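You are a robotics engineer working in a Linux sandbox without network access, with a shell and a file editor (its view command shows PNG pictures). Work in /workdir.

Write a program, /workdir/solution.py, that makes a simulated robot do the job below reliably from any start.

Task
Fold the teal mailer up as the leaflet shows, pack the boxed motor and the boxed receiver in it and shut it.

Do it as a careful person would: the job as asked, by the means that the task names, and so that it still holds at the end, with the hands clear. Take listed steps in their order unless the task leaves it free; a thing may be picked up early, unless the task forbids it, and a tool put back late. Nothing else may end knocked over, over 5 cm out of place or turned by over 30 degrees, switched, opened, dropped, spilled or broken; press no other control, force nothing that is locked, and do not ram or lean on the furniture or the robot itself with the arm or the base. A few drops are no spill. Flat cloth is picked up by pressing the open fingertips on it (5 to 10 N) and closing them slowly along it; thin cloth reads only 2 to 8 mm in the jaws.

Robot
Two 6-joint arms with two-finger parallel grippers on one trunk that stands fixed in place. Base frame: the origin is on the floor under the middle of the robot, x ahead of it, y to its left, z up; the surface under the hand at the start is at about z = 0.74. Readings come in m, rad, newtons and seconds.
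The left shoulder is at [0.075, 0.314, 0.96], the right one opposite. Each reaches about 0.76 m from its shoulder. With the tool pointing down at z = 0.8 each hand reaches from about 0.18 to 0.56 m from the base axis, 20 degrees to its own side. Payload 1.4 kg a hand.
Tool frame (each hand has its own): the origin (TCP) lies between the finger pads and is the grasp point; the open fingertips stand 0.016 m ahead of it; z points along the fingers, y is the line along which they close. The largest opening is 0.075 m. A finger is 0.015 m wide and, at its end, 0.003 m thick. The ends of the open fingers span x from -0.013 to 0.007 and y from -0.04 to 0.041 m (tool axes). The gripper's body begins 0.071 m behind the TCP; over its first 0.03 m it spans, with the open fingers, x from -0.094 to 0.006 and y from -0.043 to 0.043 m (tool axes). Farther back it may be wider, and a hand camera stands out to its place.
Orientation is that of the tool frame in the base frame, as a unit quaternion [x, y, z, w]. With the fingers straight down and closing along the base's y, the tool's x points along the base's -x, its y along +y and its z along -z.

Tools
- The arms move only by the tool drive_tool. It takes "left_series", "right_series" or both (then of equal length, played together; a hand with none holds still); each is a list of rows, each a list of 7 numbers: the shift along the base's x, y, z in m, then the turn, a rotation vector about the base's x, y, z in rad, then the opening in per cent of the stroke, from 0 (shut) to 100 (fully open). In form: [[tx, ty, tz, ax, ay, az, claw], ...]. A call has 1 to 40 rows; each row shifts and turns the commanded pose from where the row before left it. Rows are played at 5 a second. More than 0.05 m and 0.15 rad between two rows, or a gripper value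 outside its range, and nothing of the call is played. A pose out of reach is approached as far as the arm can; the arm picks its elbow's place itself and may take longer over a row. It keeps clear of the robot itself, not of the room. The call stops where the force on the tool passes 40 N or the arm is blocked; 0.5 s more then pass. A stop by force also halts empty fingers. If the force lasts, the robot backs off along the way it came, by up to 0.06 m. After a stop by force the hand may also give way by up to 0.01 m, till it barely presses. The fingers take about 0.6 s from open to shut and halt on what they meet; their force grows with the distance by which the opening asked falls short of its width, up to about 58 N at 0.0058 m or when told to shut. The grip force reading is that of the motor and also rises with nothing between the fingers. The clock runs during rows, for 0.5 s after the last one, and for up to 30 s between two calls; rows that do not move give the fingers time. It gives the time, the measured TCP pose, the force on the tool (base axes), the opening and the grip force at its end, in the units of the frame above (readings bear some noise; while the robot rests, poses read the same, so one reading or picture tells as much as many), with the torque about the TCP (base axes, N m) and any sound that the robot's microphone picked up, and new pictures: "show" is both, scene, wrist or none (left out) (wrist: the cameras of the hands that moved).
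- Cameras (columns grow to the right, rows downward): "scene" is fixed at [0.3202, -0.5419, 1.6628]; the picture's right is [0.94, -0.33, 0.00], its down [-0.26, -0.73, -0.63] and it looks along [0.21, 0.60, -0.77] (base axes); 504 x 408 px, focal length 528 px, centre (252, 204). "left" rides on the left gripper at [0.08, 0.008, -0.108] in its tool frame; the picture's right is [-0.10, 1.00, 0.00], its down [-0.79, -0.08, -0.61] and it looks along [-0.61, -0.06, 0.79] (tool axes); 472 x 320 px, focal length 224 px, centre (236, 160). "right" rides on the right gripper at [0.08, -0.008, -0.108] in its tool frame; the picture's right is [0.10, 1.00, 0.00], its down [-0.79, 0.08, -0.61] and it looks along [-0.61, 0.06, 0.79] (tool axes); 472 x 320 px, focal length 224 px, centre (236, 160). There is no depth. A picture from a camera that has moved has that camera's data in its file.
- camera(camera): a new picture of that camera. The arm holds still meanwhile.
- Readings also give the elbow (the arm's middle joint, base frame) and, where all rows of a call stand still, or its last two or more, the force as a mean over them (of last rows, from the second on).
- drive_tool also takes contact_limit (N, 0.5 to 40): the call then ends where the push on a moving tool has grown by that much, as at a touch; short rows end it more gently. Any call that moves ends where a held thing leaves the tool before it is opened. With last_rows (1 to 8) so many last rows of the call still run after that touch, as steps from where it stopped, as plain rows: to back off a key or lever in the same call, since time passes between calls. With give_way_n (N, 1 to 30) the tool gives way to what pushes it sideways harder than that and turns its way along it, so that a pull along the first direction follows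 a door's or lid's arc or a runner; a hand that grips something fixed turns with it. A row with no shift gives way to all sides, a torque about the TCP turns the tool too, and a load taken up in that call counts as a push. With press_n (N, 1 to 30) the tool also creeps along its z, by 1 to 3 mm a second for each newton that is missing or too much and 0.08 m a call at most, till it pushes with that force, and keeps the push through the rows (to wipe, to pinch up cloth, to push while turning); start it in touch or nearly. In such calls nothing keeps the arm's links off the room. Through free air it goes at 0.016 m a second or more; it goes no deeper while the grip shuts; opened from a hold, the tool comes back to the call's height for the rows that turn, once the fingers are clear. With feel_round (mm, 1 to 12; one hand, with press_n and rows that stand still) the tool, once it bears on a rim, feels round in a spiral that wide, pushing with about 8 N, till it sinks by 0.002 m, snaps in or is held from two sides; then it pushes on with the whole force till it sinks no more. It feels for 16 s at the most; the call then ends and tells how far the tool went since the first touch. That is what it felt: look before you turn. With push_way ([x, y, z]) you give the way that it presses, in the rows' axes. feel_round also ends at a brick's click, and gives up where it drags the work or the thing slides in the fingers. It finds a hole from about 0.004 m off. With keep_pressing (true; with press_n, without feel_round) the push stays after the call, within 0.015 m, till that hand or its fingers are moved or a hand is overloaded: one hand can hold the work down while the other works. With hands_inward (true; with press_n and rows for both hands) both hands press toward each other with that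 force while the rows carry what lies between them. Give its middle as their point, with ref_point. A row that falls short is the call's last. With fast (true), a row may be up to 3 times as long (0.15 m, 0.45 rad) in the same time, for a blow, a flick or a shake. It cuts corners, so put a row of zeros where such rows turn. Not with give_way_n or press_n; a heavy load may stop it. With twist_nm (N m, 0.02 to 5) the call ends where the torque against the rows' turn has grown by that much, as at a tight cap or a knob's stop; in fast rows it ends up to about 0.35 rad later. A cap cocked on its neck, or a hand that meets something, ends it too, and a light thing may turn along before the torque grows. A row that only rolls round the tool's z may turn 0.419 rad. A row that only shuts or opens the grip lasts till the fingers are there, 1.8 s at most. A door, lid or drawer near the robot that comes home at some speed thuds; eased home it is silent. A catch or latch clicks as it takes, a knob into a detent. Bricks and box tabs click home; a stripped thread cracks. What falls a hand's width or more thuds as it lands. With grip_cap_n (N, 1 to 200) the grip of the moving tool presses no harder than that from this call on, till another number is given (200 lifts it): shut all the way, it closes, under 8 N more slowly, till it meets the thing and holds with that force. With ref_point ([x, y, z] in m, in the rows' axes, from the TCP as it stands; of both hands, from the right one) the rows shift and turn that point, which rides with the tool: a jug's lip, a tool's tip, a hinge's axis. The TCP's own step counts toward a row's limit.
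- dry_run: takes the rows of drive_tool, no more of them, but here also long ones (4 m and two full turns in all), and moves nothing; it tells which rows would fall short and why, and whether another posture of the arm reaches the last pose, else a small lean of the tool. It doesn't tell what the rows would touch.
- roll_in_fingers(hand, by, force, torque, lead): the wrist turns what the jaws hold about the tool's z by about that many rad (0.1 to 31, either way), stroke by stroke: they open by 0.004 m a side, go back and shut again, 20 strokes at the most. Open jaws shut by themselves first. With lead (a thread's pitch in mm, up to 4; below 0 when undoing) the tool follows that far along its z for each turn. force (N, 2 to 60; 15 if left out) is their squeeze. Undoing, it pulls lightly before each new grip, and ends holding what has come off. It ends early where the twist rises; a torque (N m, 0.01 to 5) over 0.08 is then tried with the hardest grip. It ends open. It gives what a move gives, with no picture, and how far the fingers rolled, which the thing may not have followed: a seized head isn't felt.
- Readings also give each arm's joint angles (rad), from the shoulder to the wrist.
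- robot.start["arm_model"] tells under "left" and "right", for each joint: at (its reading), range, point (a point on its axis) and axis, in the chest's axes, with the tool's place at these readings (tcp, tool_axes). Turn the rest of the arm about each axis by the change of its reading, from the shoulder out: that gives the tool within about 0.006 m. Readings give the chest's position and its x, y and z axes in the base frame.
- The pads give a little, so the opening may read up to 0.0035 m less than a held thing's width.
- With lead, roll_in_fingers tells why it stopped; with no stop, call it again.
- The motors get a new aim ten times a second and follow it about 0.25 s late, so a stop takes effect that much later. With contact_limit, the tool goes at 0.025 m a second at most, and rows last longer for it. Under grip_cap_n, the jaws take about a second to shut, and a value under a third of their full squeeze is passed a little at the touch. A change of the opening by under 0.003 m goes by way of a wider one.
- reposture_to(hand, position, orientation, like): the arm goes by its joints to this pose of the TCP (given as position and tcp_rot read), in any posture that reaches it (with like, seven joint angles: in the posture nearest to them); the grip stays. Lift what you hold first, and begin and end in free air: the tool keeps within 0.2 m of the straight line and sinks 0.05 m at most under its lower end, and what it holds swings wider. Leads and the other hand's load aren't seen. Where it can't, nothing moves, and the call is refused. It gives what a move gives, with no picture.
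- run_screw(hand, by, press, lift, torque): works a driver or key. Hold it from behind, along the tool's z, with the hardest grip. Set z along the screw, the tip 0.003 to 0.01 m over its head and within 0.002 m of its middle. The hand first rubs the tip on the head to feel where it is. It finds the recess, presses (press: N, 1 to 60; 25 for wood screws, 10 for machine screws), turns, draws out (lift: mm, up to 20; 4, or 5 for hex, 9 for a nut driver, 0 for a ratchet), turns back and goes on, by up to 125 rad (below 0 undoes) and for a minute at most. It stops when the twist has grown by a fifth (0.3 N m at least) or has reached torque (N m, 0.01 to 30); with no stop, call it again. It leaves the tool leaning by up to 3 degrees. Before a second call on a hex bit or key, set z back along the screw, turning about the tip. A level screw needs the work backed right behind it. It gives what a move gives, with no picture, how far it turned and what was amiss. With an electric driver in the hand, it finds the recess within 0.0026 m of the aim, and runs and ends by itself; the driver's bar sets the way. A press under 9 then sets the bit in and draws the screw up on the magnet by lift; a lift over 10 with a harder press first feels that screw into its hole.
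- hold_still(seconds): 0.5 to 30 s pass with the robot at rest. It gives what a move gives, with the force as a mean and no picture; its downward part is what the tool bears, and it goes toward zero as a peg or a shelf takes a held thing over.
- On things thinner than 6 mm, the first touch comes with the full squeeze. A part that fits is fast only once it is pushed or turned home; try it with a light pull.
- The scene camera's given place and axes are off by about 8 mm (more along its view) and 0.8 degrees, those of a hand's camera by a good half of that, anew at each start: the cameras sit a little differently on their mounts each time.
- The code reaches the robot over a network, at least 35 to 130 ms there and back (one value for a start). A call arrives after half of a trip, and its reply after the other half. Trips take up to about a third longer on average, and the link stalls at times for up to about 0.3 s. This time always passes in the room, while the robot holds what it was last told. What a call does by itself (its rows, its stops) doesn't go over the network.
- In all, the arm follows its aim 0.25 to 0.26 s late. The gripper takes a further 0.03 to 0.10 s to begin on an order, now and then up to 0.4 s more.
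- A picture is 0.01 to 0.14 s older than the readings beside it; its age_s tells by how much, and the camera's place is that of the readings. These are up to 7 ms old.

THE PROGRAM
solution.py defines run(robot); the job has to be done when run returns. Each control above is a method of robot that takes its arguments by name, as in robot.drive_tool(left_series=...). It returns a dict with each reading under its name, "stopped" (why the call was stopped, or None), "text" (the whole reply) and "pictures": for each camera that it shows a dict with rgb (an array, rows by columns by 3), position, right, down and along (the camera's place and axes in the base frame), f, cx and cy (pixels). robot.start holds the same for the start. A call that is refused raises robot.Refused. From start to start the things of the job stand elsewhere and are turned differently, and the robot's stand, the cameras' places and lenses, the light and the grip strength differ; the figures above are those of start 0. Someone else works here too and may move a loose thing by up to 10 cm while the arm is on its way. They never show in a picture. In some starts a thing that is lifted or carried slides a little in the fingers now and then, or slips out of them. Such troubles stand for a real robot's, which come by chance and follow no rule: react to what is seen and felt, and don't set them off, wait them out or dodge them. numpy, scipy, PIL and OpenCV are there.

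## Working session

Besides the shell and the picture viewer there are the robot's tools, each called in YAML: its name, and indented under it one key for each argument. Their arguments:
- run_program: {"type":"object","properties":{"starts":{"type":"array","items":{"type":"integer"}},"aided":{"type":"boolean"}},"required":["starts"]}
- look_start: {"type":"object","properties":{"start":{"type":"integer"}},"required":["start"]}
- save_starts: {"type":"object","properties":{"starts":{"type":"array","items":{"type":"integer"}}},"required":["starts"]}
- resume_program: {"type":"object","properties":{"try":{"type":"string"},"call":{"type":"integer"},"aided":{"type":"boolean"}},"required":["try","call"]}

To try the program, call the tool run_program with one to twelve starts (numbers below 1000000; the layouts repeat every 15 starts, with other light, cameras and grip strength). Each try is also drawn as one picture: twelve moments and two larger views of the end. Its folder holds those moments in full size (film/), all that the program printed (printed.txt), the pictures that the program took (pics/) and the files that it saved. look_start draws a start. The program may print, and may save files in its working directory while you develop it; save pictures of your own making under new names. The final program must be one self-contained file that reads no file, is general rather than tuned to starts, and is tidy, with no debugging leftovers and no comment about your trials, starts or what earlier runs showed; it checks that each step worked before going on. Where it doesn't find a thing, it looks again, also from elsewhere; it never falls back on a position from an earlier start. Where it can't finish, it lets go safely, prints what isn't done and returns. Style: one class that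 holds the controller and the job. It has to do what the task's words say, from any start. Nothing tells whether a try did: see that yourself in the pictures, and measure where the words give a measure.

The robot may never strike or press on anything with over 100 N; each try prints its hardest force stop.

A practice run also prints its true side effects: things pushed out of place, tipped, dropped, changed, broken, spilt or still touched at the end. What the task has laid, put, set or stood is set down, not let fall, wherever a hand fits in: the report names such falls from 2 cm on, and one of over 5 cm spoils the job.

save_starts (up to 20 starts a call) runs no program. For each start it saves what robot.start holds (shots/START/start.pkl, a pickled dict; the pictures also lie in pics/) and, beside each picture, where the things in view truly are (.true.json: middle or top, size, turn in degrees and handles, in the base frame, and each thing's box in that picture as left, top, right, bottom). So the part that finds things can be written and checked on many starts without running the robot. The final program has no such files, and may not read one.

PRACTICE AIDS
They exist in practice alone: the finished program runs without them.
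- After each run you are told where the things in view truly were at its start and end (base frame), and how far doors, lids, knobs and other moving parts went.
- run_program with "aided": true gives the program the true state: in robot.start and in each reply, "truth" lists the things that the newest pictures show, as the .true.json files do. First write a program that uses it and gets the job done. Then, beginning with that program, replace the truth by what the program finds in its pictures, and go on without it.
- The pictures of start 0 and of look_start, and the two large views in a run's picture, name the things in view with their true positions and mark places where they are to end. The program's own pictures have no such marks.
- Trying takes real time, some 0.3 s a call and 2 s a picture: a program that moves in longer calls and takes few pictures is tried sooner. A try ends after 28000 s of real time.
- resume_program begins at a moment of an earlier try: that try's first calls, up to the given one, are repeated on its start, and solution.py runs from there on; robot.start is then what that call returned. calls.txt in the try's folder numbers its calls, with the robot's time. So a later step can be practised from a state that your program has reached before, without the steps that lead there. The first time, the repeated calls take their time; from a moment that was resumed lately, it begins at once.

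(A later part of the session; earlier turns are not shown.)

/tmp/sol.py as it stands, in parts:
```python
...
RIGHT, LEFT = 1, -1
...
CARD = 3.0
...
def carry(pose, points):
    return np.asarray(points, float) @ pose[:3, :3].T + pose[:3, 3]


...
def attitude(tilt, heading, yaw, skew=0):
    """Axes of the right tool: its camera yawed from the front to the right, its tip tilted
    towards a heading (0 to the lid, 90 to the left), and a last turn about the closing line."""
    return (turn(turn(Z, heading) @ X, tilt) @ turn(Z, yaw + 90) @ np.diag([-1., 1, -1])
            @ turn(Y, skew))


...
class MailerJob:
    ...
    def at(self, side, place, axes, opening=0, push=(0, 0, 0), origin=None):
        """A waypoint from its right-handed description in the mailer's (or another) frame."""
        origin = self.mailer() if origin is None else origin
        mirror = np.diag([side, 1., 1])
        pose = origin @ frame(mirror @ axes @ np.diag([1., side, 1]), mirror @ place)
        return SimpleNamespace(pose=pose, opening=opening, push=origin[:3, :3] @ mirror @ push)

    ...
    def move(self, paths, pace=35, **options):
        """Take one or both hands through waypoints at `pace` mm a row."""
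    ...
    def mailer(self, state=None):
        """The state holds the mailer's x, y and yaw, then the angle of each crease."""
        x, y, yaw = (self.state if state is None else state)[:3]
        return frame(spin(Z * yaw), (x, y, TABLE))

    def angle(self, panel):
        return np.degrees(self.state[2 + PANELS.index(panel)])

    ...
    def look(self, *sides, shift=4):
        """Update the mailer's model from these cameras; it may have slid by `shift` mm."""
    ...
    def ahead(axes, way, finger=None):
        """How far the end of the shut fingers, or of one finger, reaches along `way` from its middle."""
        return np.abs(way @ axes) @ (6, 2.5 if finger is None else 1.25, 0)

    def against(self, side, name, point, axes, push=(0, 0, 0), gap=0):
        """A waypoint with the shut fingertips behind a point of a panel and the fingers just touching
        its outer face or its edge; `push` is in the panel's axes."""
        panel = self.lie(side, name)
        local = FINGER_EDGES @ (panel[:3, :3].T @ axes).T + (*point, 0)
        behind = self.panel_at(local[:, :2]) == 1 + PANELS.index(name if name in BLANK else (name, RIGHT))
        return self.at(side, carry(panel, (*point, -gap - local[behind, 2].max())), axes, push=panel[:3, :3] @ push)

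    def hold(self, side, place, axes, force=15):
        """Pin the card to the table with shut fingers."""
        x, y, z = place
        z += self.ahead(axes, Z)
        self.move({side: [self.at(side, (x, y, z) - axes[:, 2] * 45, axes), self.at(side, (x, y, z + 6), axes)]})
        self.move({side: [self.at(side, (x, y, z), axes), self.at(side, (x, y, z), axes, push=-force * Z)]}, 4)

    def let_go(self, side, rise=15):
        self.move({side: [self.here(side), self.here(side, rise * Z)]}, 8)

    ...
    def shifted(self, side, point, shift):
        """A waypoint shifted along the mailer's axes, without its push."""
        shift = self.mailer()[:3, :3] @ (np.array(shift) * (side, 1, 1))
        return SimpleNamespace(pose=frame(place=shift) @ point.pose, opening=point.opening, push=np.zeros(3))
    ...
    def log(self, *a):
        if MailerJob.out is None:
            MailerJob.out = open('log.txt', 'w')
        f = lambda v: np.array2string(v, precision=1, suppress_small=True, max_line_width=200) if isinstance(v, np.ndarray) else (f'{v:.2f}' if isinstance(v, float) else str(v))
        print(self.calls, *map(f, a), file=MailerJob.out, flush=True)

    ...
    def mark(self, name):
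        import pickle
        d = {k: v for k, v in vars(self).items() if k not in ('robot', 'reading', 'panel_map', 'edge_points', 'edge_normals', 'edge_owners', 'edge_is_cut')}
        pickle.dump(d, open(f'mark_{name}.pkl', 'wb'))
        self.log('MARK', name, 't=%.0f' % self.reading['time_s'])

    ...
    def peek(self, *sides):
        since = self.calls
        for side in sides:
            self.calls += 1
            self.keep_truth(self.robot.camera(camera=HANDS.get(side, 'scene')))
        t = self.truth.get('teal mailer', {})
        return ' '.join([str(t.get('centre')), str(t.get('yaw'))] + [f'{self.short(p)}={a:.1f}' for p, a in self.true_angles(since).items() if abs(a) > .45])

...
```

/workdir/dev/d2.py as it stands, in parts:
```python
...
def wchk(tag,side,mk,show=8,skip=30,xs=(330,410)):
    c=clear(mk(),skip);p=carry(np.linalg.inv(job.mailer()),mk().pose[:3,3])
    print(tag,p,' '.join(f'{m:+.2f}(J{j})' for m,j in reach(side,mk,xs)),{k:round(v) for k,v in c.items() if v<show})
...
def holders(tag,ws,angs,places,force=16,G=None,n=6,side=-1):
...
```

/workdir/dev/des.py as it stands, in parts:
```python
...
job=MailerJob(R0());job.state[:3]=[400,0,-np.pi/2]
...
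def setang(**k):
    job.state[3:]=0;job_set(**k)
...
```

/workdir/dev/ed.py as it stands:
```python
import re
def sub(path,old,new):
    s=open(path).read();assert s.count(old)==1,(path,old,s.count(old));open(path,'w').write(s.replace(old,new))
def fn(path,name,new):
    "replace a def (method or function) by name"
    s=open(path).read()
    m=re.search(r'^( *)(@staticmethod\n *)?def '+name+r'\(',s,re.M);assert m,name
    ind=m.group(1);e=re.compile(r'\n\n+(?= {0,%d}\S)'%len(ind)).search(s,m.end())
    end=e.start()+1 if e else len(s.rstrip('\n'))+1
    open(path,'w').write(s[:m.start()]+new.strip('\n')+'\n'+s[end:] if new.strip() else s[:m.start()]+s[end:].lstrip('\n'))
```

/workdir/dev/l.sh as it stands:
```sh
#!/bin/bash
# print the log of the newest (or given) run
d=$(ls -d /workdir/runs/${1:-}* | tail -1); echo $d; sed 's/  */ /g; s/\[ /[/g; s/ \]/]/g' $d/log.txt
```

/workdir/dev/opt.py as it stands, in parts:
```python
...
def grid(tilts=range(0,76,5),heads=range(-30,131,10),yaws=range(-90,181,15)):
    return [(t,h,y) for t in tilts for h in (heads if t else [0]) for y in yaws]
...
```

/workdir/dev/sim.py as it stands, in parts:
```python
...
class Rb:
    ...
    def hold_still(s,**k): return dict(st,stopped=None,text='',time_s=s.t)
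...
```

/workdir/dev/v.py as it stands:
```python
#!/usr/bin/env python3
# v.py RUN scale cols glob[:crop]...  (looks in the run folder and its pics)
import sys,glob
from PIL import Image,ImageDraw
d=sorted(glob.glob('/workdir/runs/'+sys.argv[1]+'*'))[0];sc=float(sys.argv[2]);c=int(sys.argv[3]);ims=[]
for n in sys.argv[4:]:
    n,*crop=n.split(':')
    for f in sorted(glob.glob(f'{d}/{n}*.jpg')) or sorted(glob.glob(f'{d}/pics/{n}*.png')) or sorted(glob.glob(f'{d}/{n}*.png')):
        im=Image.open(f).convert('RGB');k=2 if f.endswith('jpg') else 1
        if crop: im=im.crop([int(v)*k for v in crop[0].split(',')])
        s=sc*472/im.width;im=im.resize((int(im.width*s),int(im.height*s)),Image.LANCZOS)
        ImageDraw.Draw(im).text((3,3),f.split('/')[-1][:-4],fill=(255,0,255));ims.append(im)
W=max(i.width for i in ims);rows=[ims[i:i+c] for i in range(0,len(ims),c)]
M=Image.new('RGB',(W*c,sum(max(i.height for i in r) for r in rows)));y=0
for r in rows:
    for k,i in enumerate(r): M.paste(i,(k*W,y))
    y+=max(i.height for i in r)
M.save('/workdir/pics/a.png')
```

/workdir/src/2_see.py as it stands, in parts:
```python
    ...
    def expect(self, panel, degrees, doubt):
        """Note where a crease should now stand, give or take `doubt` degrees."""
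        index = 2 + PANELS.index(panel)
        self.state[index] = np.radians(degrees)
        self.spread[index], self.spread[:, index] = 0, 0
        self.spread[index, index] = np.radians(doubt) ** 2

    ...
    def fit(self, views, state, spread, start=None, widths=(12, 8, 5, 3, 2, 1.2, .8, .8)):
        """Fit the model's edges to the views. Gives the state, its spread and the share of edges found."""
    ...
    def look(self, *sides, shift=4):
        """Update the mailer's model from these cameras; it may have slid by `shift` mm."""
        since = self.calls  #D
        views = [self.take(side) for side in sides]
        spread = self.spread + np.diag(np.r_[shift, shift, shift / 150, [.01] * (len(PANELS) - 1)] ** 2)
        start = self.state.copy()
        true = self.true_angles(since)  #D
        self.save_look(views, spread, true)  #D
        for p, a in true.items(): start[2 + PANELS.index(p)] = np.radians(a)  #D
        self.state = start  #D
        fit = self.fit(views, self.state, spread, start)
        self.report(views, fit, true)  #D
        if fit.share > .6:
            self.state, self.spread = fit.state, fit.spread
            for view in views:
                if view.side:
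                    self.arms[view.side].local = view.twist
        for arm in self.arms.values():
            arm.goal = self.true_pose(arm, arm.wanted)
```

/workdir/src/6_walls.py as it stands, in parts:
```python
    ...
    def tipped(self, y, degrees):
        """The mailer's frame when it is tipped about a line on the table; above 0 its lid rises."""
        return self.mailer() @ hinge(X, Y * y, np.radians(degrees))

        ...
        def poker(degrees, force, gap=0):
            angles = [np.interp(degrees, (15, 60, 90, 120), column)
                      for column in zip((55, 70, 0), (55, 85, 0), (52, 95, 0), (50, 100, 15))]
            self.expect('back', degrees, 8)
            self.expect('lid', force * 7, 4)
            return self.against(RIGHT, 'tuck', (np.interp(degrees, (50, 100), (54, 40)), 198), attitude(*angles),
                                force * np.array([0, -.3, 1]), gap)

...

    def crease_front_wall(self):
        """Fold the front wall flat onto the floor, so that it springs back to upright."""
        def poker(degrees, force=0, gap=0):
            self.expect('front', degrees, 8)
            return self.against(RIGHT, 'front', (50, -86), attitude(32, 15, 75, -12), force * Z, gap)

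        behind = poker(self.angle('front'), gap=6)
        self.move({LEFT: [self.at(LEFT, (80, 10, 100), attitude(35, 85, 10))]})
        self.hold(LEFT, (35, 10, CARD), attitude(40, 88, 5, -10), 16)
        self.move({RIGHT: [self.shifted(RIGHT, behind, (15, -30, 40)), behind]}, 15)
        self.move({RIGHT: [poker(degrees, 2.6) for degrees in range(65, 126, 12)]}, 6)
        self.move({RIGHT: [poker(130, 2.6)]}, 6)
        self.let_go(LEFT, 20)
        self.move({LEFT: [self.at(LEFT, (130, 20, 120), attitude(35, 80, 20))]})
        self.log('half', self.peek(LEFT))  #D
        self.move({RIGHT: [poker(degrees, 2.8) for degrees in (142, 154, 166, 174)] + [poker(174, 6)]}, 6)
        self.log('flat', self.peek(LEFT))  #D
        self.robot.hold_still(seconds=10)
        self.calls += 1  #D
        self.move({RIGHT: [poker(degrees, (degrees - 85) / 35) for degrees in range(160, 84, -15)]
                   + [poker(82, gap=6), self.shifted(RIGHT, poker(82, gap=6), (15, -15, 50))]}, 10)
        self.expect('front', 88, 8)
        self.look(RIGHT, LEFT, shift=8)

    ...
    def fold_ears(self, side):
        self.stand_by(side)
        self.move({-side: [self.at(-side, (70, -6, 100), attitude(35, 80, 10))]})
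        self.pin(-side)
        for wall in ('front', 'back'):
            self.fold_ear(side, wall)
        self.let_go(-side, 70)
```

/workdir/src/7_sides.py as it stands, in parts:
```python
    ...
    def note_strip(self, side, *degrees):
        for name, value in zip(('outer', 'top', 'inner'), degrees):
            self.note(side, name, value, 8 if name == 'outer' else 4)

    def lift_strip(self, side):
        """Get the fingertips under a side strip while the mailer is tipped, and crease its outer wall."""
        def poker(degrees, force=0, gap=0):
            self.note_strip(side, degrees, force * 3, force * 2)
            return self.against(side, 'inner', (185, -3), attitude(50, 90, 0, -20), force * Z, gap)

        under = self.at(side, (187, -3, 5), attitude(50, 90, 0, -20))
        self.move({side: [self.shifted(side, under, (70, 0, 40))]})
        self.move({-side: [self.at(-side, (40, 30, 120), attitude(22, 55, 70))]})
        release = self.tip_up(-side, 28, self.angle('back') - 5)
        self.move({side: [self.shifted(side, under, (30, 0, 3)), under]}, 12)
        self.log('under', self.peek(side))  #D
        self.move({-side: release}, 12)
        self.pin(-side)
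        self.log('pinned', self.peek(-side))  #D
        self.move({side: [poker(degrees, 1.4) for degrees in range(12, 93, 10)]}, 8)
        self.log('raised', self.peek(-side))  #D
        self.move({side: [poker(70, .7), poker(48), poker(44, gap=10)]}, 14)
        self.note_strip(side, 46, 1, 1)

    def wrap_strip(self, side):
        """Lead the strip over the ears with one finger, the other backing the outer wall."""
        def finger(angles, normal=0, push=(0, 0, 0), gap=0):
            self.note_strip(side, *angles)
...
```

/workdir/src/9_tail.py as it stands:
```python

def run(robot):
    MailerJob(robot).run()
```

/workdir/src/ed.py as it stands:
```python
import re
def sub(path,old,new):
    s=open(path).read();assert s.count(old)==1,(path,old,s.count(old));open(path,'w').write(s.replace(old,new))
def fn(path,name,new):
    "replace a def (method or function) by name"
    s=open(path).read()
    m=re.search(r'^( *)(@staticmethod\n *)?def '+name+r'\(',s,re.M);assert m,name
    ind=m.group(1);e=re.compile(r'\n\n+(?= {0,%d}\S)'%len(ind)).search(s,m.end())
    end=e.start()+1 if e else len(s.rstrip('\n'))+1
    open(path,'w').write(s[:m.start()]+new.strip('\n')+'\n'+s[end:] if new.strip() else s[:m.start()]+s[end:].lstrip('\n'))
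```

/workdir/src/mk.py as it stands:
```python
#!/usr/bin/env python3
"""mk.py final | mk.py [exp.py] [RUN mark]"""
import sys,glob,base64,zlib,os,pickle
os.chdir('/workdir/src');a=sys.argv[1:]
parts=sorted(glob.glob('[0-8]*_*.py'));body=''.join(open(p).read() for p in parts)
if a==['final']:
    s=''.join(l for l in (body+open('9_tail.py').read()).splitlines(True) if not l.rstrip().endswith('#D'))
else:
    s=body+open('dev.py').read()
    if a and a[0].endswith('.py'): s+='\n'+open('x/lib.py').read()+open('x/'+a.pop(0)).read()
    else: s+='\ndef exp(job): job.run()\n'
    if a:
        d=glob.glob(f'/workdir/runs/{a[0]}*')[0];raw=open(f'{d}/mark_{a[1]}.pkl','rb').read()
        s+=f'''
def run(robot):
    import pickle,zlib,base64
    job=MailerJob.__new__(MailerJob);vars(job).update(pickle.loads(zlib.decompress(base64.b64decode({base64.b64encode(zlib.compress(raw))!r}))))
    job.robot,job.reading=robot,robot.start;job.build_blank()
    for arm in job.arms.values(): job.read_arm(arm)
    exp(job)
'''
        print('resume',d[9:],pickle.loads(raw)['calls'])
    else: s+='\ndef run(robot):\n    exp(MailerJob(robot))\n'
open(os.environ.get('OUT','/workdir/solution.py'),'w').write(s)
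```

```bash
cd /workdir/src; python3 - <<'E'
from ed import *
fn('6_walls.py','pin','''
    def pin(self, side, tipped=0):
        """Hold the mailer's floor down for the other hand, after bringing it back from being tipped."""
        axes = attitude(*((14, 60, 0) if self.angle(('outer', side)) > 45 else (28, 90, 30, -15)))
        level = np.linalg.inv(self.mailer())
        arc = [carry(level @ self.tipped(44.5, -degrees), (20, 0, 10)) for degrees in np.linspace(tipped, 0, 4)]
        self.move({side: [self.at(side, arc[0] - axes[:, 2] * 85, axes), self.at(side, arc[0] - axes[:, 2] * 12, axes)]})
        down = (20, 0, CARD + self.ahead(axes, Z))
        self.move({side: [self.at(side, place, axes) for place in arc[:4 if tipped else 1] + [down]]
                   + [self.at(side, down, axes, push=-16 * Z)]}, 6)
''')
sub('7_sides.py',"        self.pin(-side)\n","        self.pin(-side, self.angle('back'))\n")
sub('7_sides.py',"        self.note_strip(side, 46, 1, 1)\n","        self.note_strip(side, 46, 1, 1)\n        self.move({side: [self.shifted(side, poker(44, gap=10), (35, 0, 10))]})\n        self.note_strip(side, 46, 1, 1)\n        self.look(side, -side, shift=8)\n")
sub('6_walls.py',"        self.move({-side: [self.at(-side, (70, -6, 100), attitude(35, 80, 10))]})\n        self.pin(-side)","        self.pin(-side)")
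E
cat > x/a.py <<'E'

def exp(j):
    j.verbose=False
    j.crease_front_wall();j.mark('creased')
    j.fold_ears(RIGHT);j.fold_ears(LEFT);j.mark('ears')
    j.lift_strip(RIGHT);j.mark('lifted');j.verbose=True
    j.wrap_strip(RIGHT);j.look(RIGHT);j.mark('wrapped')
E
./mk.py a.py 064 walls; python3 ../dev/sim.py
```

```text
resume runs/064_start11 101
ok t=154
```

resume_program:
  try: "runs/064_start11"
  call: 101
  aided: true

```text
start 11: the program crashed; ended at 308 s after 67 calls; force stops 0; side effects: mb box front is still touched; picture: runs/068_start11/film.png
truly, at the start (base frame, m): teal mailer middle [0.485, -0.05, 0.741], turned -88.0 degrees; boxed motor middle [0.521, 0.229, 0.75], turned -107.0 degrees; teal mailer inside top [0.489, -0.05, 0.743], turned -88.0 degrees; boxed receiver middle [0.601, -0.247, 0.748], turned -136.0 degrees; stubby aerial middle [0.418, 0.51, 0.761], turned -90.0 degrees; pink drone battery middle [0.42, 0.42, 0.753], turned -93.0 degrees; red thumb nut middle [0.416, -0.503, 0.747], turned -90.0 degrees; red thumb nut middle [0.416, -0.555, 0.747], turned -90.0 degrees; purple thumb nut middle [0.418, 0.563, 0.748], turned -90.0 degrees; guard post middle [0.49, -0.515, 0.784], turned -90.0 degrees; guard post middle [0.49, -0.56, 0.784], turned -90.0 degrees; brass spacer block middle [0.416, -0.635, 0.746], turned -87.0 degrees; guard post middle [0.49, -0.605, 0.784], turned -90.0 degrees; yellow push-on propeller middle [0.548, 0.408, 0.748], turned -39.0 degrees; red push-on propeller middle [0.548, 0.533, 0.748], turned -70.0 degrees; top plate middle [0.418, 0.725, 0.746], turned -88.0 degrees
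truly, at the end (base frame, m): teal mailer middle [0.494, 0.021, 0.758], turned -78.0 degrees; boxed motor middle [0.521, 0.229, 0.75], turned -107.0 degrees; teal mailer inside top [0.497, 0.022, 0.76], turned -78.0 degrees; boxed receiver middle [0.601, -0.247, 0.748], turned -136.0 degrees; teal mailer front wall middle [0.426, 0.007, 0.742], turned to 20.7 degrees (shut 90.0, open 0.0); teal mailer left front ear middle [0.406, 0.104, 0.742], turned to 0.1 degrees (shut 90.0, open 0.0); teal mailer right front ear middle [0.447, -0.09, 0.742], turned to 0.3 degrees (shut 90.0, open 0.0); teal mailer left outer wall middle [0.47, 0.131, 0.758], turned to 1.3 degrees (shut 90.0, open 0.0); teal mailer back wall middle [0.546, 0.032, 0.8], turned to 45.2 degrees (shut 90.0, open 0.0); teal mailer right outer wall middle [0.517, -0.088, 0.758], turned to 1.3 degrees (shut 90.0, open 0.0); teal mailer left wall top middle [0.463, 0.162, 0.759], turned to 1.3 degrees (shut 90.0, open 0.0); teal mailer right inner wall middle [0.529, -0.15, 0.76], turned to -0.0 degrees (shut 90.0, open 0.0); teal mailer left back ear middle [0.524, 0.129, 0.798], turned to 0.0 degrees (shut 90.0, open 0.0); teal mailer right back ear middle [0.559, -0.065, 0.801], turned to 20.6 degrees (shut 90.0, open 0.0); teal mailer right wall top middle [0.523, -0.119, 0.759], turned to 0.3 degrees (shut 90.0, open 0.0); teal mailer left inner wall middle [0.456, 0.192, 0.761], turned to 1.3 degrees (shut 90.0, open 0.0)
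truly, parts that move: teal mailer right front ear turns from 90 (shut) to 0 (open) degrees: 0 at the start, 0 to 0.3 on the way, 0.3 at the end; teal mailer front wall turns from 90 (shut) to 0 (open) degrees: 55.2 at the start, -0 to 124.5 on the way, 20.7 at the end; teal mailer left lid wing turns from 90 (shut) to 0 (open) degrees: 0.1 at the start, 0.1 to 0.3 on the way, 0.3 at the end; teal mailer left back ear turns from 90 (shut) to 0 (open) degrees: 0 at the start, 0 to 0 on the way, 0 at the end; teal mailer left wall top turns from 90 (shut) to 0 (open) degrees: -0 at the start, -0 to 1.7 on the way, 1.3 at the end; teal mailer right outer wall turns from 90 (shut) to 0 (open) degrees: 0.3 at the start, 0 to 2.3 on the way, 1.3 at the end; teal mailer left inner wall turns from 90 (shut) to 0 (open) degrees: -0 at the start, -0 to 3.3 on the way, 1.3 at the end; teal mailer left outer wall turns from 90 (shut) to 0 (open) degrees: 0.4 at the start, 0.1 to 7.8 on the way, 1.3 at the end
Traceback (most recent call last):
  File "solution.py", line 1275, in run
    exp(job)
    ~~~^^^^^
  File "solution.py", line 1268, in exp
    j.wrap_strip(RIGHT);j.look(RIGHT);j.mark('wrapped')
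    ~~~~~~~~~~~~^^^^^^^
  File "solution.py", line 1060, in wrap_strip
    self.move({side: [self.shifted(side, start, (35, 0, -5))]})
    ~~~~~~~~~^^^^^^^^^^^^^^^^^^^^^^^^^^^^^^^^^^^^^^^^^^^^^^^^^^
  File "solution.py", line 289, in move
    plans = {side: self.plan(self.arms[side], path, pace) for side, path in paths.items()}
                   ~~~~~~~~~^^^^^^^^^^^^^^^^^^^^^^^^^^^^^
  File "solution.py", line 271, in plan
    raise Failed('a move would go through the table')
<run_path>.Failed: a move would go through the table
```

```bash
cd /workdir; dev/l.sh | cut -c1-220; ls runs/068_start11/pics | head -40
```

```text
/workdir/runs/068_start11
110 half [0.438, -0.013, 0.743] -76.0 front=69.6 back=44.3 Rbe=20.7
112 flat [0.449, -0.011, 0.741] -73.0 front=66.0 back=44.2 Rbe=20.7
116 LOOK [1, -1] 0.14/421 [402.2 1.7] -87.3 d [-6.8 4.7] front=66~8(66) back=44(44) lid=7(8) Rbe=21
116 MARK creased t=203
123 front ear [0.449, -0.011, 0.741] -73.0 front=66.0 back=44.1 lid=7.6
126 LOOK [1] 0.14/148 [409. -3.3] -86.7 d [-0. -0.4] front=66~3(66) back=44(44) lid=8(8) Rbe=21
130 back ear [0.449, -0.011, 0.741] -73.0 front=66.0 back=44.1 Rbe=20.7
133 LOOK [1] 0.10/158 [407.7 -2.] -85.9 d [-1.3 0.9] front=66~3(66) back=46(44) lid=8 Rbe=21~8(21)
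141 front ear [0.484, 0.018, 0.775] -78.0 front=47.1 back=44.8 Rbe=20.7
144 LOOK [-1] 0.01/152 [408.4 -3.7] -86.9 d [-0.6 -0.8] front=47~3(47) back=46(45) lid=8 Rbe=21~8(21)
148 back ear [0.498, 0.021, 0.749] -78.0 front=9.4 back=45.2 lid=7.7 Lo=1.7 Lt=1.7 Li=1.7
151 LOOK [-1] 0.01/173 [408.7 -4.1] -86.6 d [-0.3 -1.2] front=10~3(10) back=45(45) lid=8 Rbe=21~8 Lo=2(2) Lt=2(2) Li=2(2)
152 MARK ears t=275
158 under [0.498, 0.022, 0.745] -77.0 front=22.4 back=45.1 lid=7.7 Rbe=20.6 Ro=2.3 Lo=3.1 Lt=1.7
162 pinned [0.494, 0.021, 0.758] -78.0 front=20.7 back=45.2 lid=7.7 Rbe=20.6 Ro=1.3 Lo=1.3 Li=1.3
164 raised [0.494, 0.021, 0.758] -78.0 front=20.7 back=45.2 lid=7.7 Rbe=20.6 Ro=1.3 Lo=1.3 Li=1.3
168 LOOK [1, -1] 0.09/305 [403.9 0.] -85.5 d [-5.1 3.] front=21~3(21) back=43(45) lid=8(8) Rbe=19~3(21) Ro=9~3(1)
168 MARK lifted t=308
128_left.json
128_left.png
138_left.json
138_left.png
141_left.json
141_left.png
145_right.json
145_right.png
146_left.json
146_left.png
155_right.json
155_right.png
158_right.json
158_right.png
162_right.json
162_right.png
166_right.json
166_right.png
175_left.json
175_left.png
178_left.json
178_left.png
183_left.json
183_left.png
186_left.json
186_left.png
194_right.json
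194_right.png
199_left.json
199_left.png
201_left.json
201_left.png
205_right.json
205_right.png
206_left.json
206_left.png
```

```bash
cd /workdir; dev/l.sh 064 | tail -8 | cut -c1-200; cat runs/068_start11/calls.txt | sed -n '100,116p' | cut -c1-200; dev/v.py 068 1.3 2 128_left 138_left 141_left 145_right
```

```text
94 pinched 2.80 [0.421, -0.017, 0.773] -89.0 front=0.5 back=45.5 Rbe=20.7
95 r [33.2 -59.9 33.7] e [-1.8 1.3 0.9] F [0.2 -0.1 -4.] w3
96 down [0.41, -0.017, 0.742] -89.0 front=59.2 back=45.4 Rbe=20.7 Ro=0.6 Lo=0.5
97 r [32.4 -28.4 35.3] e [-2.6 2.8 0.9] F [0.3 -0.3 -5.5] w3
98 most [0.409, -0.016, 0.741] -89.0 front=110.4 back=45.4 lid=7.7 Rbe=20.7 Ro=0.6
99 r [50.6 -94.4 79.4] e [0. -0.4 -1.4] F [0. 0.2 -0.6] w30
101 LOOK [1, -1] 0.92/325 [409. -2.9] -86.6 d [1.7 1.1] front=55(55) back=47 lid=8(8) Rbe=21(21)
101 MARK walls t=168
100 168.0 s camera
101 167.5 s camera
102 169.7 s drive_tool
103 171.7 s drive_tool
104 174.0 s drive_tool
105 176.6 s drive_tool
106 179.9 s drive_tool
107 180.7 s drive_tool
108 183.1 s drive_tool
109 184.9 s drive_tool
110 185.0 s camera
111 187.4 s drive_tool
112 187.6 s camera
113 198.2 s hold_still
114 203.1 s drive_tool
115 203.2 s camera
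116 203.3 s camera
```

View /workdir/pics/a.png

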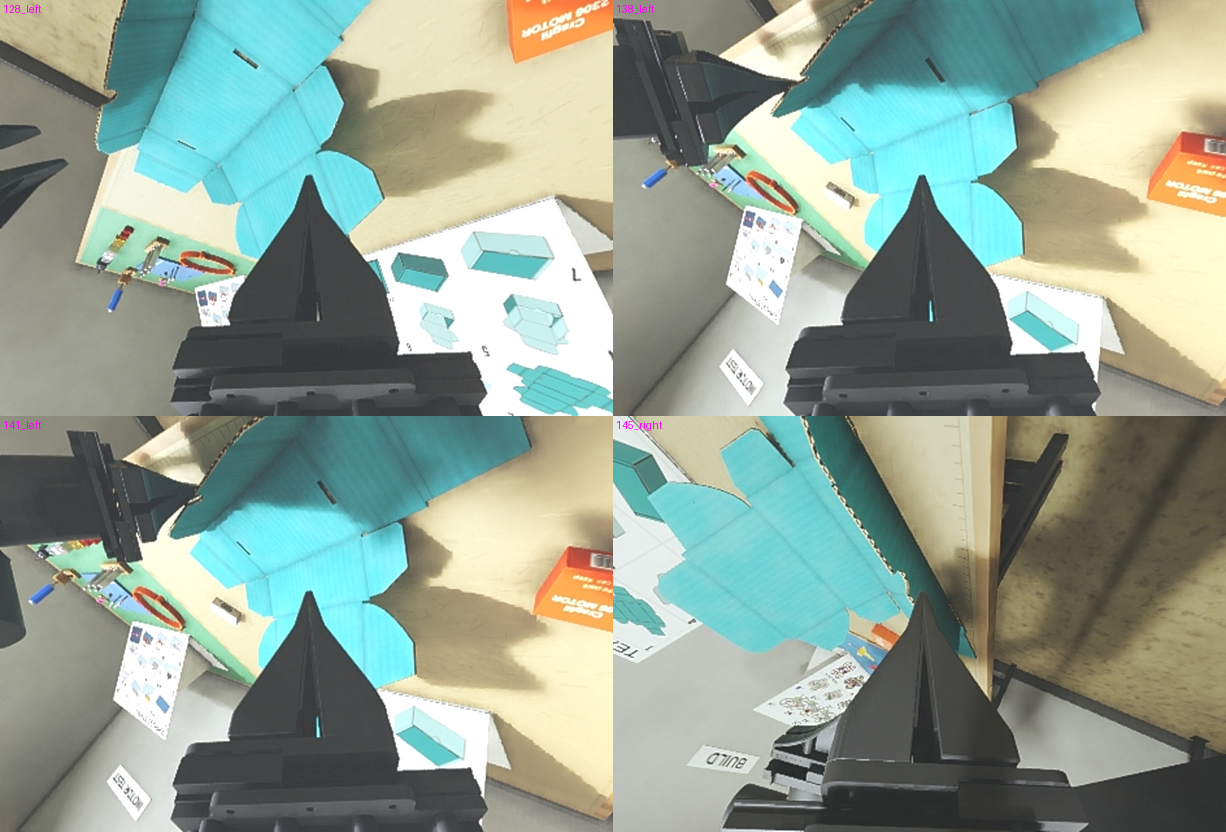

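```bash
cd /workdir/dev; cat > f2.py <<'E'
from d2 import *
import opt
W=[];A=[]
for d in (60,100,140,174):
    setang(front=d,back=45,lid=8,Rbe=21)
    mk=lambda:job.against(1,'front',(50,-86),attitude(32,15,75,-12),2.6*Z)
    wchk(str(d),1,mk,skip=4,xs=(380,420));W.append(mk());A.append(dict(front=d,back=45,lid=8,Rbe=21))
G=opt.grid(range(0,43,7),range(45,136,15),range(-30,91,15));G=[g+(k,) for g in G for k in (0,-15,-28)]
holders('crease',W,A,[(20,24,6),(35,24,6),(20,30,6),(5,26,6)],G=G,n=5)
E
time python3 f2.py
```

```text
60 [ 50.  -73.7  32.6] +0.17(J3) +0.26(J3) {'front': 0}
100 [ 50.  -40.6  43. ] +0.25(J3) +0.36(J3) {'front': 1}
140 [ 50.  -15.1  31. ] +0.31(J3) +0.44(J3) {'front': 5}
174 [50.  -3.7 10.8] +0.34(J3) +0.47(J3) {'floor': 7, 'front': 4}
crease [20. 24.  6.] (42, 90, 60, 0) c0.8 m0.89 g20/31 | (28, 105, 60, -15) c0.8 m0.93 g19/31 | (21, 120, 45, -28) c0.7 m0.78 g18/40 | (42, 60, 15, 0) c0.6 m0.61 g18/54 | (21, 120, 60, -28) c0.8 m0.83 g17/29
crease [35. 24.  6.] (21, 120, 45, -28) c0.7 m0.75 g29/48 | (35, 75, 45, 0) c0.8 m0.82 g23/37 | (35, 90, 60, 0) c0.8 m0.98 g21/29 | (35, 60, 30, 0) c0.7 m0.69 g21/45 | (35, 105, 75, 0) c0.6 m0.90 g21/22
crease [20. 30.  6.] (21, 120, 60, -28) c0.8 m0.86 g22/34 | (42, 75, 45, 0) c0.6 m0.77 g23/40 | (28, 90, 45, -15) c0.6 m0.79 g22/41 | (21, 105, 45, -28) c0.6 m0.69 g19/39 | (21, 105, 60, -28) c0.8 m0.73 g17/30
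crease [ 5. 26.  6.] (42, 90, 60, 0) c0.8 m0.90 g16/26 | (28, 105, 60, -15) c0.6 m0.94 g15/26 | (21, 120, 60, -28) c0.7 m0.87 g12/24 | (21, 120, 45, -28) c0.7 m0.82 g11/34 | (21, 120, 75, -28) c0.8 m0.84 g10/16
real	0m26.506s
user	0m25.351s
sys	0m1.301s
```

```bash
cd /workdir/src; python3 - <<'E'
from ed import *
fn('6_walls.py','crease_front_wall','''
    def crease_front_wall(self):
        """Fold the front wall flat onto the floor, so that it springs back to upright."""
        def poker(degrees, force=0, gap=0):
            self.expect('front', degrees, 8)
            return self.against(RIGHT, 'front', (36, -88), attitude(32, 15, 75, -12), force * Z, gap)

        behind = poker(self.angle('front'), gap=6)
        self.move({LEFT: [self.at(LEFT, (75, 15, 100), attitude(35, 75, 45))]})
        self.hold(LEFT, (30, 25, CARD), attitude(35, 75, 45), 18)
        self.move({RIGHT: [self.shifted(RIGHT, behind, (15, -30, 40)), behind]}, 15)
        self.move({RIGHT: [poker(degrees, 2.6) for degrees in range(65, 126, 12)]}, 6)
        self.log('half', self.peek(RIGHT))  #D
        self.move({RIGHT: [poker(degrees, 2.8) for degrees in (137, 149, 161, 174)] + [poker(174, 6)]}, 6)
        self.log('flat', self.peek(RIGHT))  #D
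        self.robot.hold_still(seconds=10)
        self.calls += 1  #D
        self.move({RIGHT: [poker(degrees, (degrees - 85) / 35) for degrees in range(160, 84, -15)]
                   + [poker(82, gap=6), self.shifted(RIGHT, poker(82, gap=6), (15, -15, 50))]}, 10)
        self.expect('front', 88, 8)
        self.let_go(LEFT, 80)
        self.look(RIGHT, LEFT, shift=8)
''')
sub('2_see.py',"        if fit.share > .6:\n            self.state, self.spread = fit.state, fit.spread\n            for view","        assert fit.share > .4  #D\n        if fit.share > .6:\n            self.state, self.spread = fit.state, fit.spread\n            for view")
E
./mk.py a.py 064 walls; python3 ../dev/sim.py
```

```text
resume runs/064_start11 101
107 ['run:1274', 'exp:1264', 'crease_front_wall:967'] GAP 1@4/10 AIMGAP 13@8/10
109 ['run:1274', 'exp:1264', 'crease_front_wall:971'] GAP 2@2/21
ok t=153
```

```bash
cd /workdir/src; for v in "(36, -88), attitude(35, 30, 75, -12)" "(44, -88), attitude(32, 22, 75, -12)" "(48, -88), attitude(32, 15, 75, -12)"; do sed -i -E "s/'front', \([0-9]+, -88\), attitude\([-0-9, ]+\)/'front', $v/" 6_walls.py; ./mk.py a.py 064 walls >/dev/null; echo $v; python3 ../dev/sim.py; done
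```

```text
(36, -88), attitude(35, 30, 75, -12)
105 ['run:1274', 'exp:1264', 'crease_front_wall:964'] rJ3 0.07
107 ['run:1274', 'exp:1264', 'crease_front_wall:967'] GAP 8@9/10
109 ['run:1274', 'exp:1264', 'crease_front_wall:971'] GAP 9@0/21
ok t=153
(44, -88), attitude(32, 22, 75, -12)
107 ['run:1274', 'exp:1264', 'crease_front_wall:967'] GAP 7@6/10
109 ['run:1274', 'exp:1264', 'crease_front_wall:971'] GAP 7@0/21
ok t=153
(48, -88), attitude(32, 15, 75, -12)
107 ['run:1274', 'exp:1264', 'crease_front_wall:967'] GAP 7@9/10 AIMGAP 21@8/10
109 ['run:1274', 'exp:1264', 'crease_front_wall:971'] GAP 8@0/21
ok t=153
```

```bash
cd /workdir/src; for v in "(48, -88), attitude(35, 32, 75, -12)"; do sed -i -E "s/'front', \([0-9]+, -88\), attitude\([-0-9, ]+\)/'front', $v/" 6_walls.py; ./mk.py a.py 064 walls >/dev/null; echo $v; python3 ../dev/sim.py; done
```

```text
(48, -88), attitude(35, 32, 75, -12)
105 ['run:1274', 'exp:1264', 'crease_front_wall:964'] rJ3 0.03
ok t=153
```

resume_program:
  try: "runs/064_start11"
  call: 101
  aided: true

```text
start 11: the program crashed; ended at 182 s after 7 calls; force stops 1, the hardest at 40 N; side effects: mb box front is still touched; picture: runs/069_start11/film.png
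truly, at the start (base frame, m): teal mailer middle [0.485, -0.05, 0.741], turned -88.0 degrees; boxed motor middle [0.521, 0.229, 0.75], turned -107.0 degrees; teal mailer inside top [0.489, -0.05, 0.743], turned -88.0 degrees; boxed receiver middle [0.601, -0.247, 0.748], turned -136.0 degrees; stubby aerial middle [0.418, 0.51, 0.761], turned -90.0 degrees; pink drone battery middle [0.42, 0.42, 0.753], turned -93.0 degrees; red thumb nut middle [0.416, -0.503, 0.747], turned -90.0 degrees; red thumb nut middle [0.416, -0.555, 0.747], turned -90.0 degrees; purple thumb nut middle [0.418, 0.563, 0.748], turned -90.0 degrees; guard post middle [0.49, -0.515, 0.784], turned -90.0 degrees; guard post middle [0.49, -0.56, 0.784], turned -90.0 degrees; brass spacer block middle [0.416, -0.635, 0.746], turned -87.0 degrees; guard post middle [0.49, -0.605, 0.784], turned -90.0 degrees; yellow push-on propeller middle [0.548, 0.408, 0.748], turned -39.0 degrees; red push-on propeller middle [0.548, 0.533, 0.748], turned -70.0 degrees; top plate middle [0.418, 0.725, 0.746], turned -88.0 degrees
truly, at the end (base frame, m): teal mailer middle [0.418, -0.014, 0.741], turned -86.0 degrees; boxed motor middle [0.521, 0.229, 0.75], turned -107.0 degrees; teal mailer inside top [0.422, -0.013, 0.743], turned -86.0 degrees; boxed receiver middle [0.601, -0.247, 0.748], turned -136.0 degrees; teal mailer right front ear middle [0.398, -0.114, 0.762], turned to -14.6 degrees (shut 90.0, open 0.0); teal mailer back wall middle [0.483, -0.01, 0.762], turned to 44.8 degrees (shut 90.0, open 0.0); teal mailer front wall middle [0.396, -0.015, 0.759], turned to 140.5 degrees (shut 90.0, open 0.0); teal mailer right outer wall middle [0.425, -0.125, 0.742], turned to 0.7 degrees (shut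 90.0, open 0.0); teal mailer left back ear middle [0.475, 0.089, 0.76], turned to 0.0 degrees (shut 90.0, open 0.0); teal mailer left front ear middle [0.385, 0.083, 0.762], turned to -14.6 degrees (shut 90.0, open 0.0); teal mailer left outer wall middle [0.411, 0.098, 0.742], turned to 0.7 degrees (shut 90.0, open 0.0); teal mailer right wall top middle [0.427, -0.157, 0.742], turned to 0.1 degrees (shut 90.0, open 0.0); teal mailer right back ear middle [0.483, -0.108, 0.765], turned to 20.7 degrees (shut 90.0, open 0.0); teal mailer left wall top middle [0.409, 0.13, 0.742], turned to -0.2 degrees (shut 90.0, open 0.0); teal mailer lid middle [0.529, -0.007, 0.816], turned to 7.6 degrees (shut 90.0, open 0.0); teal mailer left lid wing middle [0.523, 0.086, 0.815], turned to 0.1 degrees (shut 90.0, open 0.0)
truly, parts that move: teal mailer right front ear turns from 90 (shut) to 0 (open) degrees: 0 at the start, -14.7 to 0 on the way, -14.6 at the end; teal mailer front wall turns from 90 (shut) to 0 (open) degrees: 55.2 at the start, 55.2 to 140.5 on the way, 140.5 at the end; teal mailer left lid wing turns from 90 (shut) to 0 (open) degrees: 0.1 at the start, 0.1 to 0.1 on the way, 0.1 at the end; teal mailer left back ear turns from 90 (shut) to 0 (open) degrees: 0 at the start, 0 to 0 on the way, 0 at the end; teal mailer left wall top turns from 90 (shut) to 0 (open) degrees: -0 at the start, -0.2 to -0 on the way, -0.2 at the end; teal mailer right outer wall turns from 90 (shut) to 0 (open) degrees: 0.3 at the start, 0.3 to 0.7 on the way, 0.7 at the end; teal mailer left inner wall turns from 90 (shut) to 0 (open) degrees: -0 at the start, -0 to -0 on the way, -0 at the end; teal mailer left outer wall turns from 90 (shut) to 0 (open) degrees: 0.4 at the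 start, 0.4 to 0.7 on the way, 0.7 at the end
Traceback (most recent call last):
  File "solution.py", line 1274, in run
    exp(job)
    ~~~^^^^^
  File "solution.py", line 1264, in exp
    j.crease_front_wall();j.mark('creased')
    ~~~~~~~~~~~~~~~~~~~^^
  File "solution.py", line 967, in crease_front_wall
    self.move({RIGHT: [poker(degrees, 2.8) for degrees in (137, 149, 161, 174)] + [poker(174, 6)]}, 6)
    ~~~~~~~~~^^^^^^^^^^^^^^^^^^^^^^^^^^^^^^^^^^^^^^^^^^^^^^^^^^^^^^^^^^^^^^^^^^^^^^^^^^^^^^^^^^^^^^^^^
  File "solution.py", line 309, in move
    raise Failed('an arm was stopped on its way')
<run_path>.Failed: an arm was stopped on its way
```

```bash
cd /workdir; dev/l.sh | cut -c1-220
```

```text
/workdir/runs/069_start11
107 half [0.408, -0.017, 0.741] -89.0 front=111.9 back=45.2 lid=7.7 Rbe=20.7
```

```bash
cd /workdir; tail -3 runs/069_start11/calls.txt; cat runs/069_start11/printed.txt | head; ls runs/069_start11 runs/069_start11/film runs/069_start11/pics | tr '\n' ' '
```

```text
106 179.1 s drive_tool
107 179.2 s camera
108 181.7 s drive_tool
Traceback (most recent call last):
  File "solution.py", line 1274, in run
    exp(job)
    ~~~^^^^^
  File "solution.py", line 1264, in exp
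    j.crease_front_wall();j.mark('creased')
runs/069_start11: calls.txt film film.png log.txt pics printed.txt solution.py  runs/069_start11/film: 00_167s.png 01_167s.png 02_167s.png 03_179s.png 04_179s.png 05_179s.png 06_179s.png 07_179s.png 08_179s.png 09_182s.png 10_182s.png 11_182s.png  runs/069_start11/pics: 128_left.json 128_left.png 135_right.json 135_right.png 
```

View /workdir/runs/069_start11/film.png

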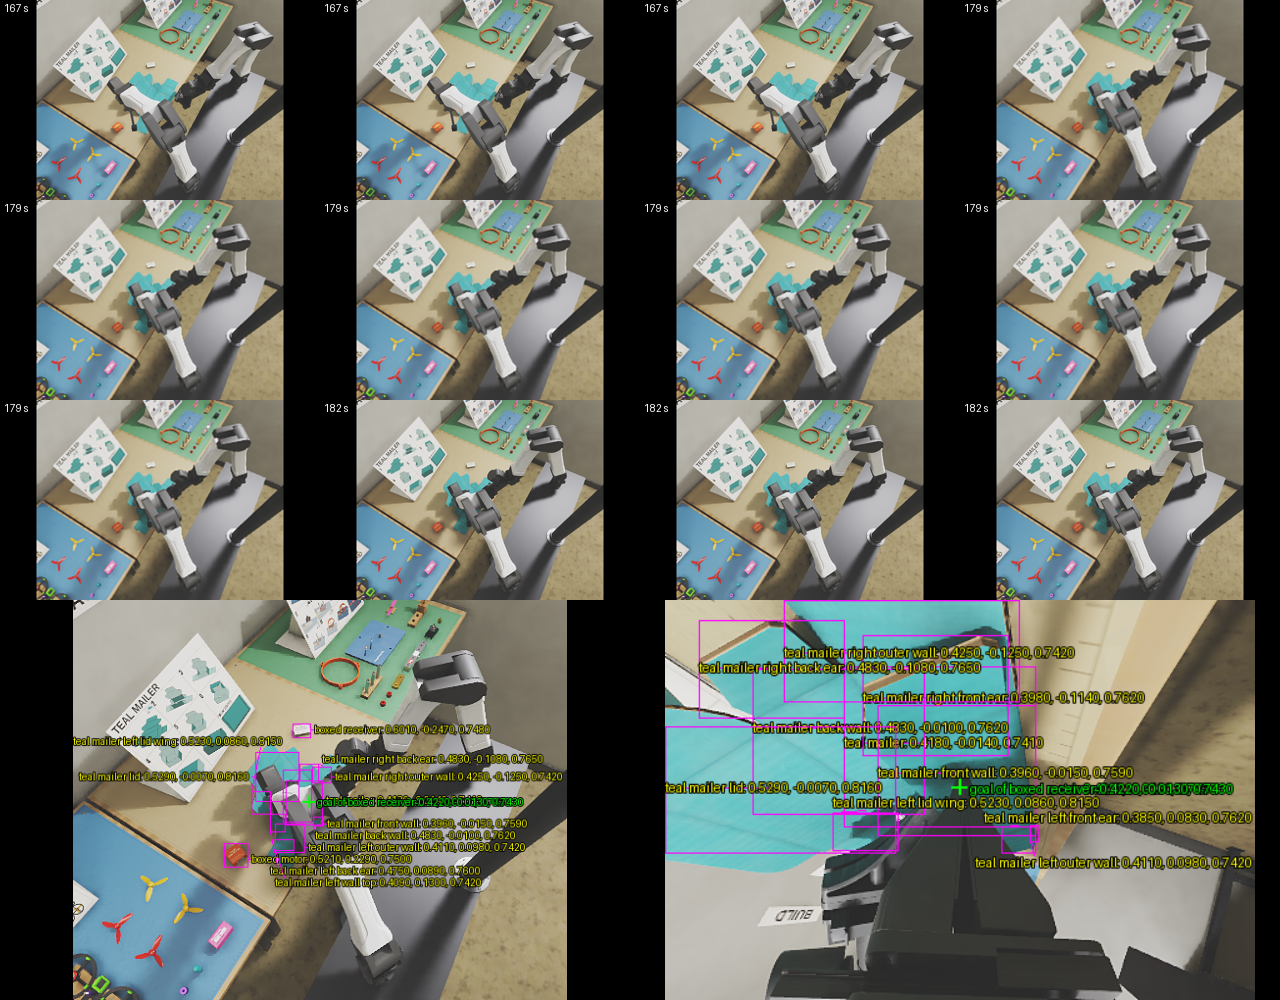

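```bash
cd /workdir/src; cat > x/a.py <<'E'

def exp(self):
        def poker(degrees, force=0, gap=0):
            self.expect('front', degrees, 8)
            return self.against(RIGHT, 'front', (48, -88), attitude(32, 25, 75, -12), force * Z, gap)

        behind = poker(self.angle('front'), gap=6)
        self.move({LEFT: [self.at(LEFT, (75, 15, 100), attitude(35, 75, 45))]})
        self.hold(LEFT, (30, 25, CARD), attitude(35, 75, 45), 18)
        self.move({RIGHT: [self.shifted(RIGHT, behind, (15, -20, 40)), behind]}, 15)
        for T in (1,10,30,60):
            self.move({RIGHT: [poker(degrees, 3) for degrees in range(75, 126, 12)]+[poker(135,4)]}, 6)
            self.log('most', self.peek(RIGHT))
            for k in range(2 if T>30 else 1): self.robot.hold_still(seconds=min(T,30));self.calls+=1
            self.move({RIGHT: [poker(degrees, (degrees - 70) / 25) for degrees in range(120, 69, -15)]+[poker(62,gap=6)]}, 10)
            self.log('rest',T, self.peek(RIGHT))
        self.robot.hold_still(seconds=20);self.calls+=1
        self.log('later', self.peek(RIGHT))
        self.move({RIGHT:[self.shifted(RIGHT, poker(62,gap=6), (15, -15, 50))]}, 10)
        self.expect('front', 80, 8)
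        self.let_go(LEFT, 80)
        self.look(RIGHT, LEFT, shift=8);self.mark('creased')
E
./mk.py a.py 064 walls; python3 ../dev/sim.py
```

```text
resume runs/064_start11 101
ok t=41
```

resume_program:
  try: "runs/064_start11"
  call: 101
  aided: true

```text
start 11: the program ran to its end; ended at 334 s after 31 calls; force stops 0; side effects: none; picture: runs/070_start11/film.png
truly, at the start (base frame, m): teal mailer middle [0.485, -0.05, 0.741], turned -88.0 degrees; boxed motor middle [0.521, 0.229, 0.75], turned -107.0 degrees; teal mailer inside top [0.489, -0.05, 0.743], turned -88.0 degrees; boxed receiver middle [0.601, -0.247, 0.748], turned -136.0 degrees; stubby aerial middle [0.418, 0.51, 0.761], turned -90.0 degrees; pink drone battery middle [0.42, 0.42, 0.753], turned -93.0 degrees; red thumb nut middle [0.416, -0.503, 0.747], turned -90.0 degrees; red thumb nut middle [0.416, -0.555, 0.747], turned -90.0 degrees; purple thumb nut middle [0.418, 0.563, 0.748], turned -90.0 degrees; guard post middle [0.49, -0.515, 0.784], turned -90.0 degrees; guard post middle [0.49, -0.56, 0.784], turned -90.0 degrees; brass spacer block middle [0.416, -0.635, 0.746], turned -87.0 degrees; guard post middle [0.49, -0.605, 0.784], turned -90.0 degrees; yellow push-on propeller middle [0.548, 0.408, 0.748], turned -39.0 degrees; red push-on propeller middle [0.548, 0.533, 0.748], turned -70.0 degrees; top plate middle [0.418, 0.725, 0.746], turned -88.0 degrees
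truly, at the end (base frame, m): teal mailer middle [0.41, -0.018, 0.741], turned -88.0 degrees; boxed motor middle [0.521, 0.229, 0.75], turned -107.0 degrees; teal mailer inside top [0.414, -0.017, 0.743], turned -88.0 degrees; boxed receiver middle [0.601, -0.247, 0.748], turned -136.0 degrees; teal mailer right front ear middle [0.364, -0.118, 0.768], turned to -1.3 degrees (shut 90.0, open 0.0); teal mailer back wall middle [0.474, -0.015, 0.762], turned to 45.2 degrees (shut 90.0, open 0.0); teal mailer lid middle [0.52, -0.014, 0.816], turned to 7.7 degrees (shut 90.0, open 0.0); teal mailer left lid wing middle [0.517, 0.078, 0.816], turned to 0.1 degrees (shut 90.0, open 0.0); teal mailer left back ear middle [0.47, 0.083, 0.761], turned to 0.0 degrees (shut 90.0, open 0.0); teal mailer front wall middle [0.361, -0.019, 0.769], turned to 80.8 degrees (shut 90.0, open 0.0); teal mailer left front ear middle [0.357, 0.08, 0.768], turned to -1.3 degrees (shut 90.0, open 0.0); teal mailer left outer wall middle [0.406, 0.094, 0.742], turned to 0.1 degrees (shut 90.0, open 0.0); teal mailer tuck flap middle [0.561, -0.013, 0.87], turned to 0.5 degrees (shut 90.0, open 0.0); teal mailer left wall top middle [0.405, 0.126, 0.742], turned to -0.0 degrees (shut 90.0, open 0.0); teal mailer right outer wall middle [0.413, -0.129, 0.742], turned to 0.1 degrees (shut 90.0, open 0.0); teal mailer right wall top middle [0.414, -0.161, 0.742], turned to 0.3 degrees (shut 90.0, open 0.0)
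truly, parts that move: teal mailer right front ear turns from 90 (shut) to 0 (open) degrees: 0 at the start, -2.6 to 0 on the way, -1.3 at the end; teal mailer front wall turns from 90 (shut) to 0 (open) degrees: 55.2 at the start, 55.2 to 135.8 on the way, 80.8 at the end; teal mailer left lid wing turns from 90 (shut) to 0 (open) degrees: 0.1 at the start, 0.1 to 0.1 on the way, 0.1 at the end; teal mailer left back ear turns from 90 (shut) to 0 (open) degrees: 0 at the start, 0 to 0 on the way, 0 at the end; teal mailer left wall top turns from 90 (shut) to 0 (open) degrees: -0 at the start, -0 to -0 on the way, -0 at the end; teal mailer right outer wall turns from 90 (shut) to 0 (open) degrees: 0.3 at the start, 0.1 to 0.3 on the way, 0.1 at the end; teal mailer left inner wall turns from 90 (shut) to 0 (open) degrees: -0 at the start, -0 to -0 on the way, -0 at the end; teal mailer left outer wall turns from 90 (shut) to 0 (open) degrees: 0.4 at the start, 0.1 to 0.4 on the way, 0.1 at the end
```

```bash
cd /workdir; dev/l.sh | cut -c1-220
```

```text
/workdir/runs/070_start11
102 l [76.2 13.8 99.] e [1.2 -1.2 -1.] F [-0.2 0.1 -0.2] w0
103 l [30.6 25. 14.1] e [0.6 -0. 1.4] F [0. -0.2 -0.1] w0
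104 l [33.9 20. 0.9] e [3.9 -5. -5.8] F [0.6 -0.3 -15.9] w0
105 r [48.2 -84.3 26.9] e [0.2 -0.9 -0.5] F [-0.5 1. -1.5] w0
106 r [47.3 -17.1 34.6] e [-0.7 -0.4 -0.7] F [-0.4 3.4 -4.1] w0
107 most [0.408, -0.017, 0.741] -89.0 front=133.8 back=45.2 lid=7.7 Rbe=20.7
109 r [49.4 -79. 32.1] e [1.4 -0.9 -0.8] F [-0.5 0.7 -1.4] w0
110 rest 1 [0.408, -0.017, 0.741] -89.0 front=72.6 back=45.2 lid=7.7
111 r [44.4 -10.3 41.2] e [-3.6 6.4 6.] F [0.3 1.9 -3.1] w0
112 most [0.408, -0.017, 0.741] -89.0 front=134.5 back=45.2 lid=7.7 Rfe=-0.5 Rbe=20.7 Lfe=-0.5
114 r [49.6 -79.1 30.5] e [1.6 -1. -2.4] F [0.4 -1.1 1.8] w0
115 rest 10 [0.408, -0.017, 0.741] -89.0 front=79.9 back=45.2 lid=7.7 Rfe=-0.9 Lfe=-0.9
116 r [44.2 -9.3 40.6] e [-3.8 7.4 5.4] F [0.7 0.9 -2.3] w0
117 most [0.408, -0.017, 0.741] -89.0 front=135.3 back=45.2 lid=7.7 Rfe=-1.6 Rbe=20.7 Lfe=-1.6
119 r [48.9 -80.1 30.3] e [0.9 -1.9 -2.6] F [-0.5 0.9 -2.3] w0
120 rest 30 [0.409, -0.017, 0.741] -89.0 front=80.8 back=45.2 lid=7.7 Rfe=-1.2 Lfe=-1.2
121 r [44.4 -8.8 40.9] e [-3.6 7.9 5.7] F [0.1 1.9 -3.] w0
122 most [0.409, -0.017, 0.741] -89.0 front=135.0 back=45.2 lid=7.7 Rfe=-1.3 Rbe=20.6 Lfe=-1.3
125 r [51. -79.9 30.6] e [3. -1.7 -2.3] F [-0.4 0.3 -1.4] w0
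126 rest 60 [0.41, -0.017, 0.741] -88.0 front=80.8 back=45.2 lid=7.7 Rfe=-1.3 Lfe=-1.3
128 later [0.41, -0.017, 0.741] -88.0 front=80.8 back=45.2 lid=7.7 Rfe=-1.3 Lfe=-1.3
129 r [64.7 -93.1 83.] e [1.7 0.1 0.1] F [-0.4 0.2 -0.9] w0
130 l [30.9 25. 84.] e [0.9 -0. -2.7] F [0.1 -0.1 0.4] w0
132 LOOK [1, -1] 0.94/360 [410.4 -4.7] -86.1 d [1.4 -1.7] front=80(81) back=45(45) lid=8(8) Rbe=21(21)
132 MARK creased t=334
```

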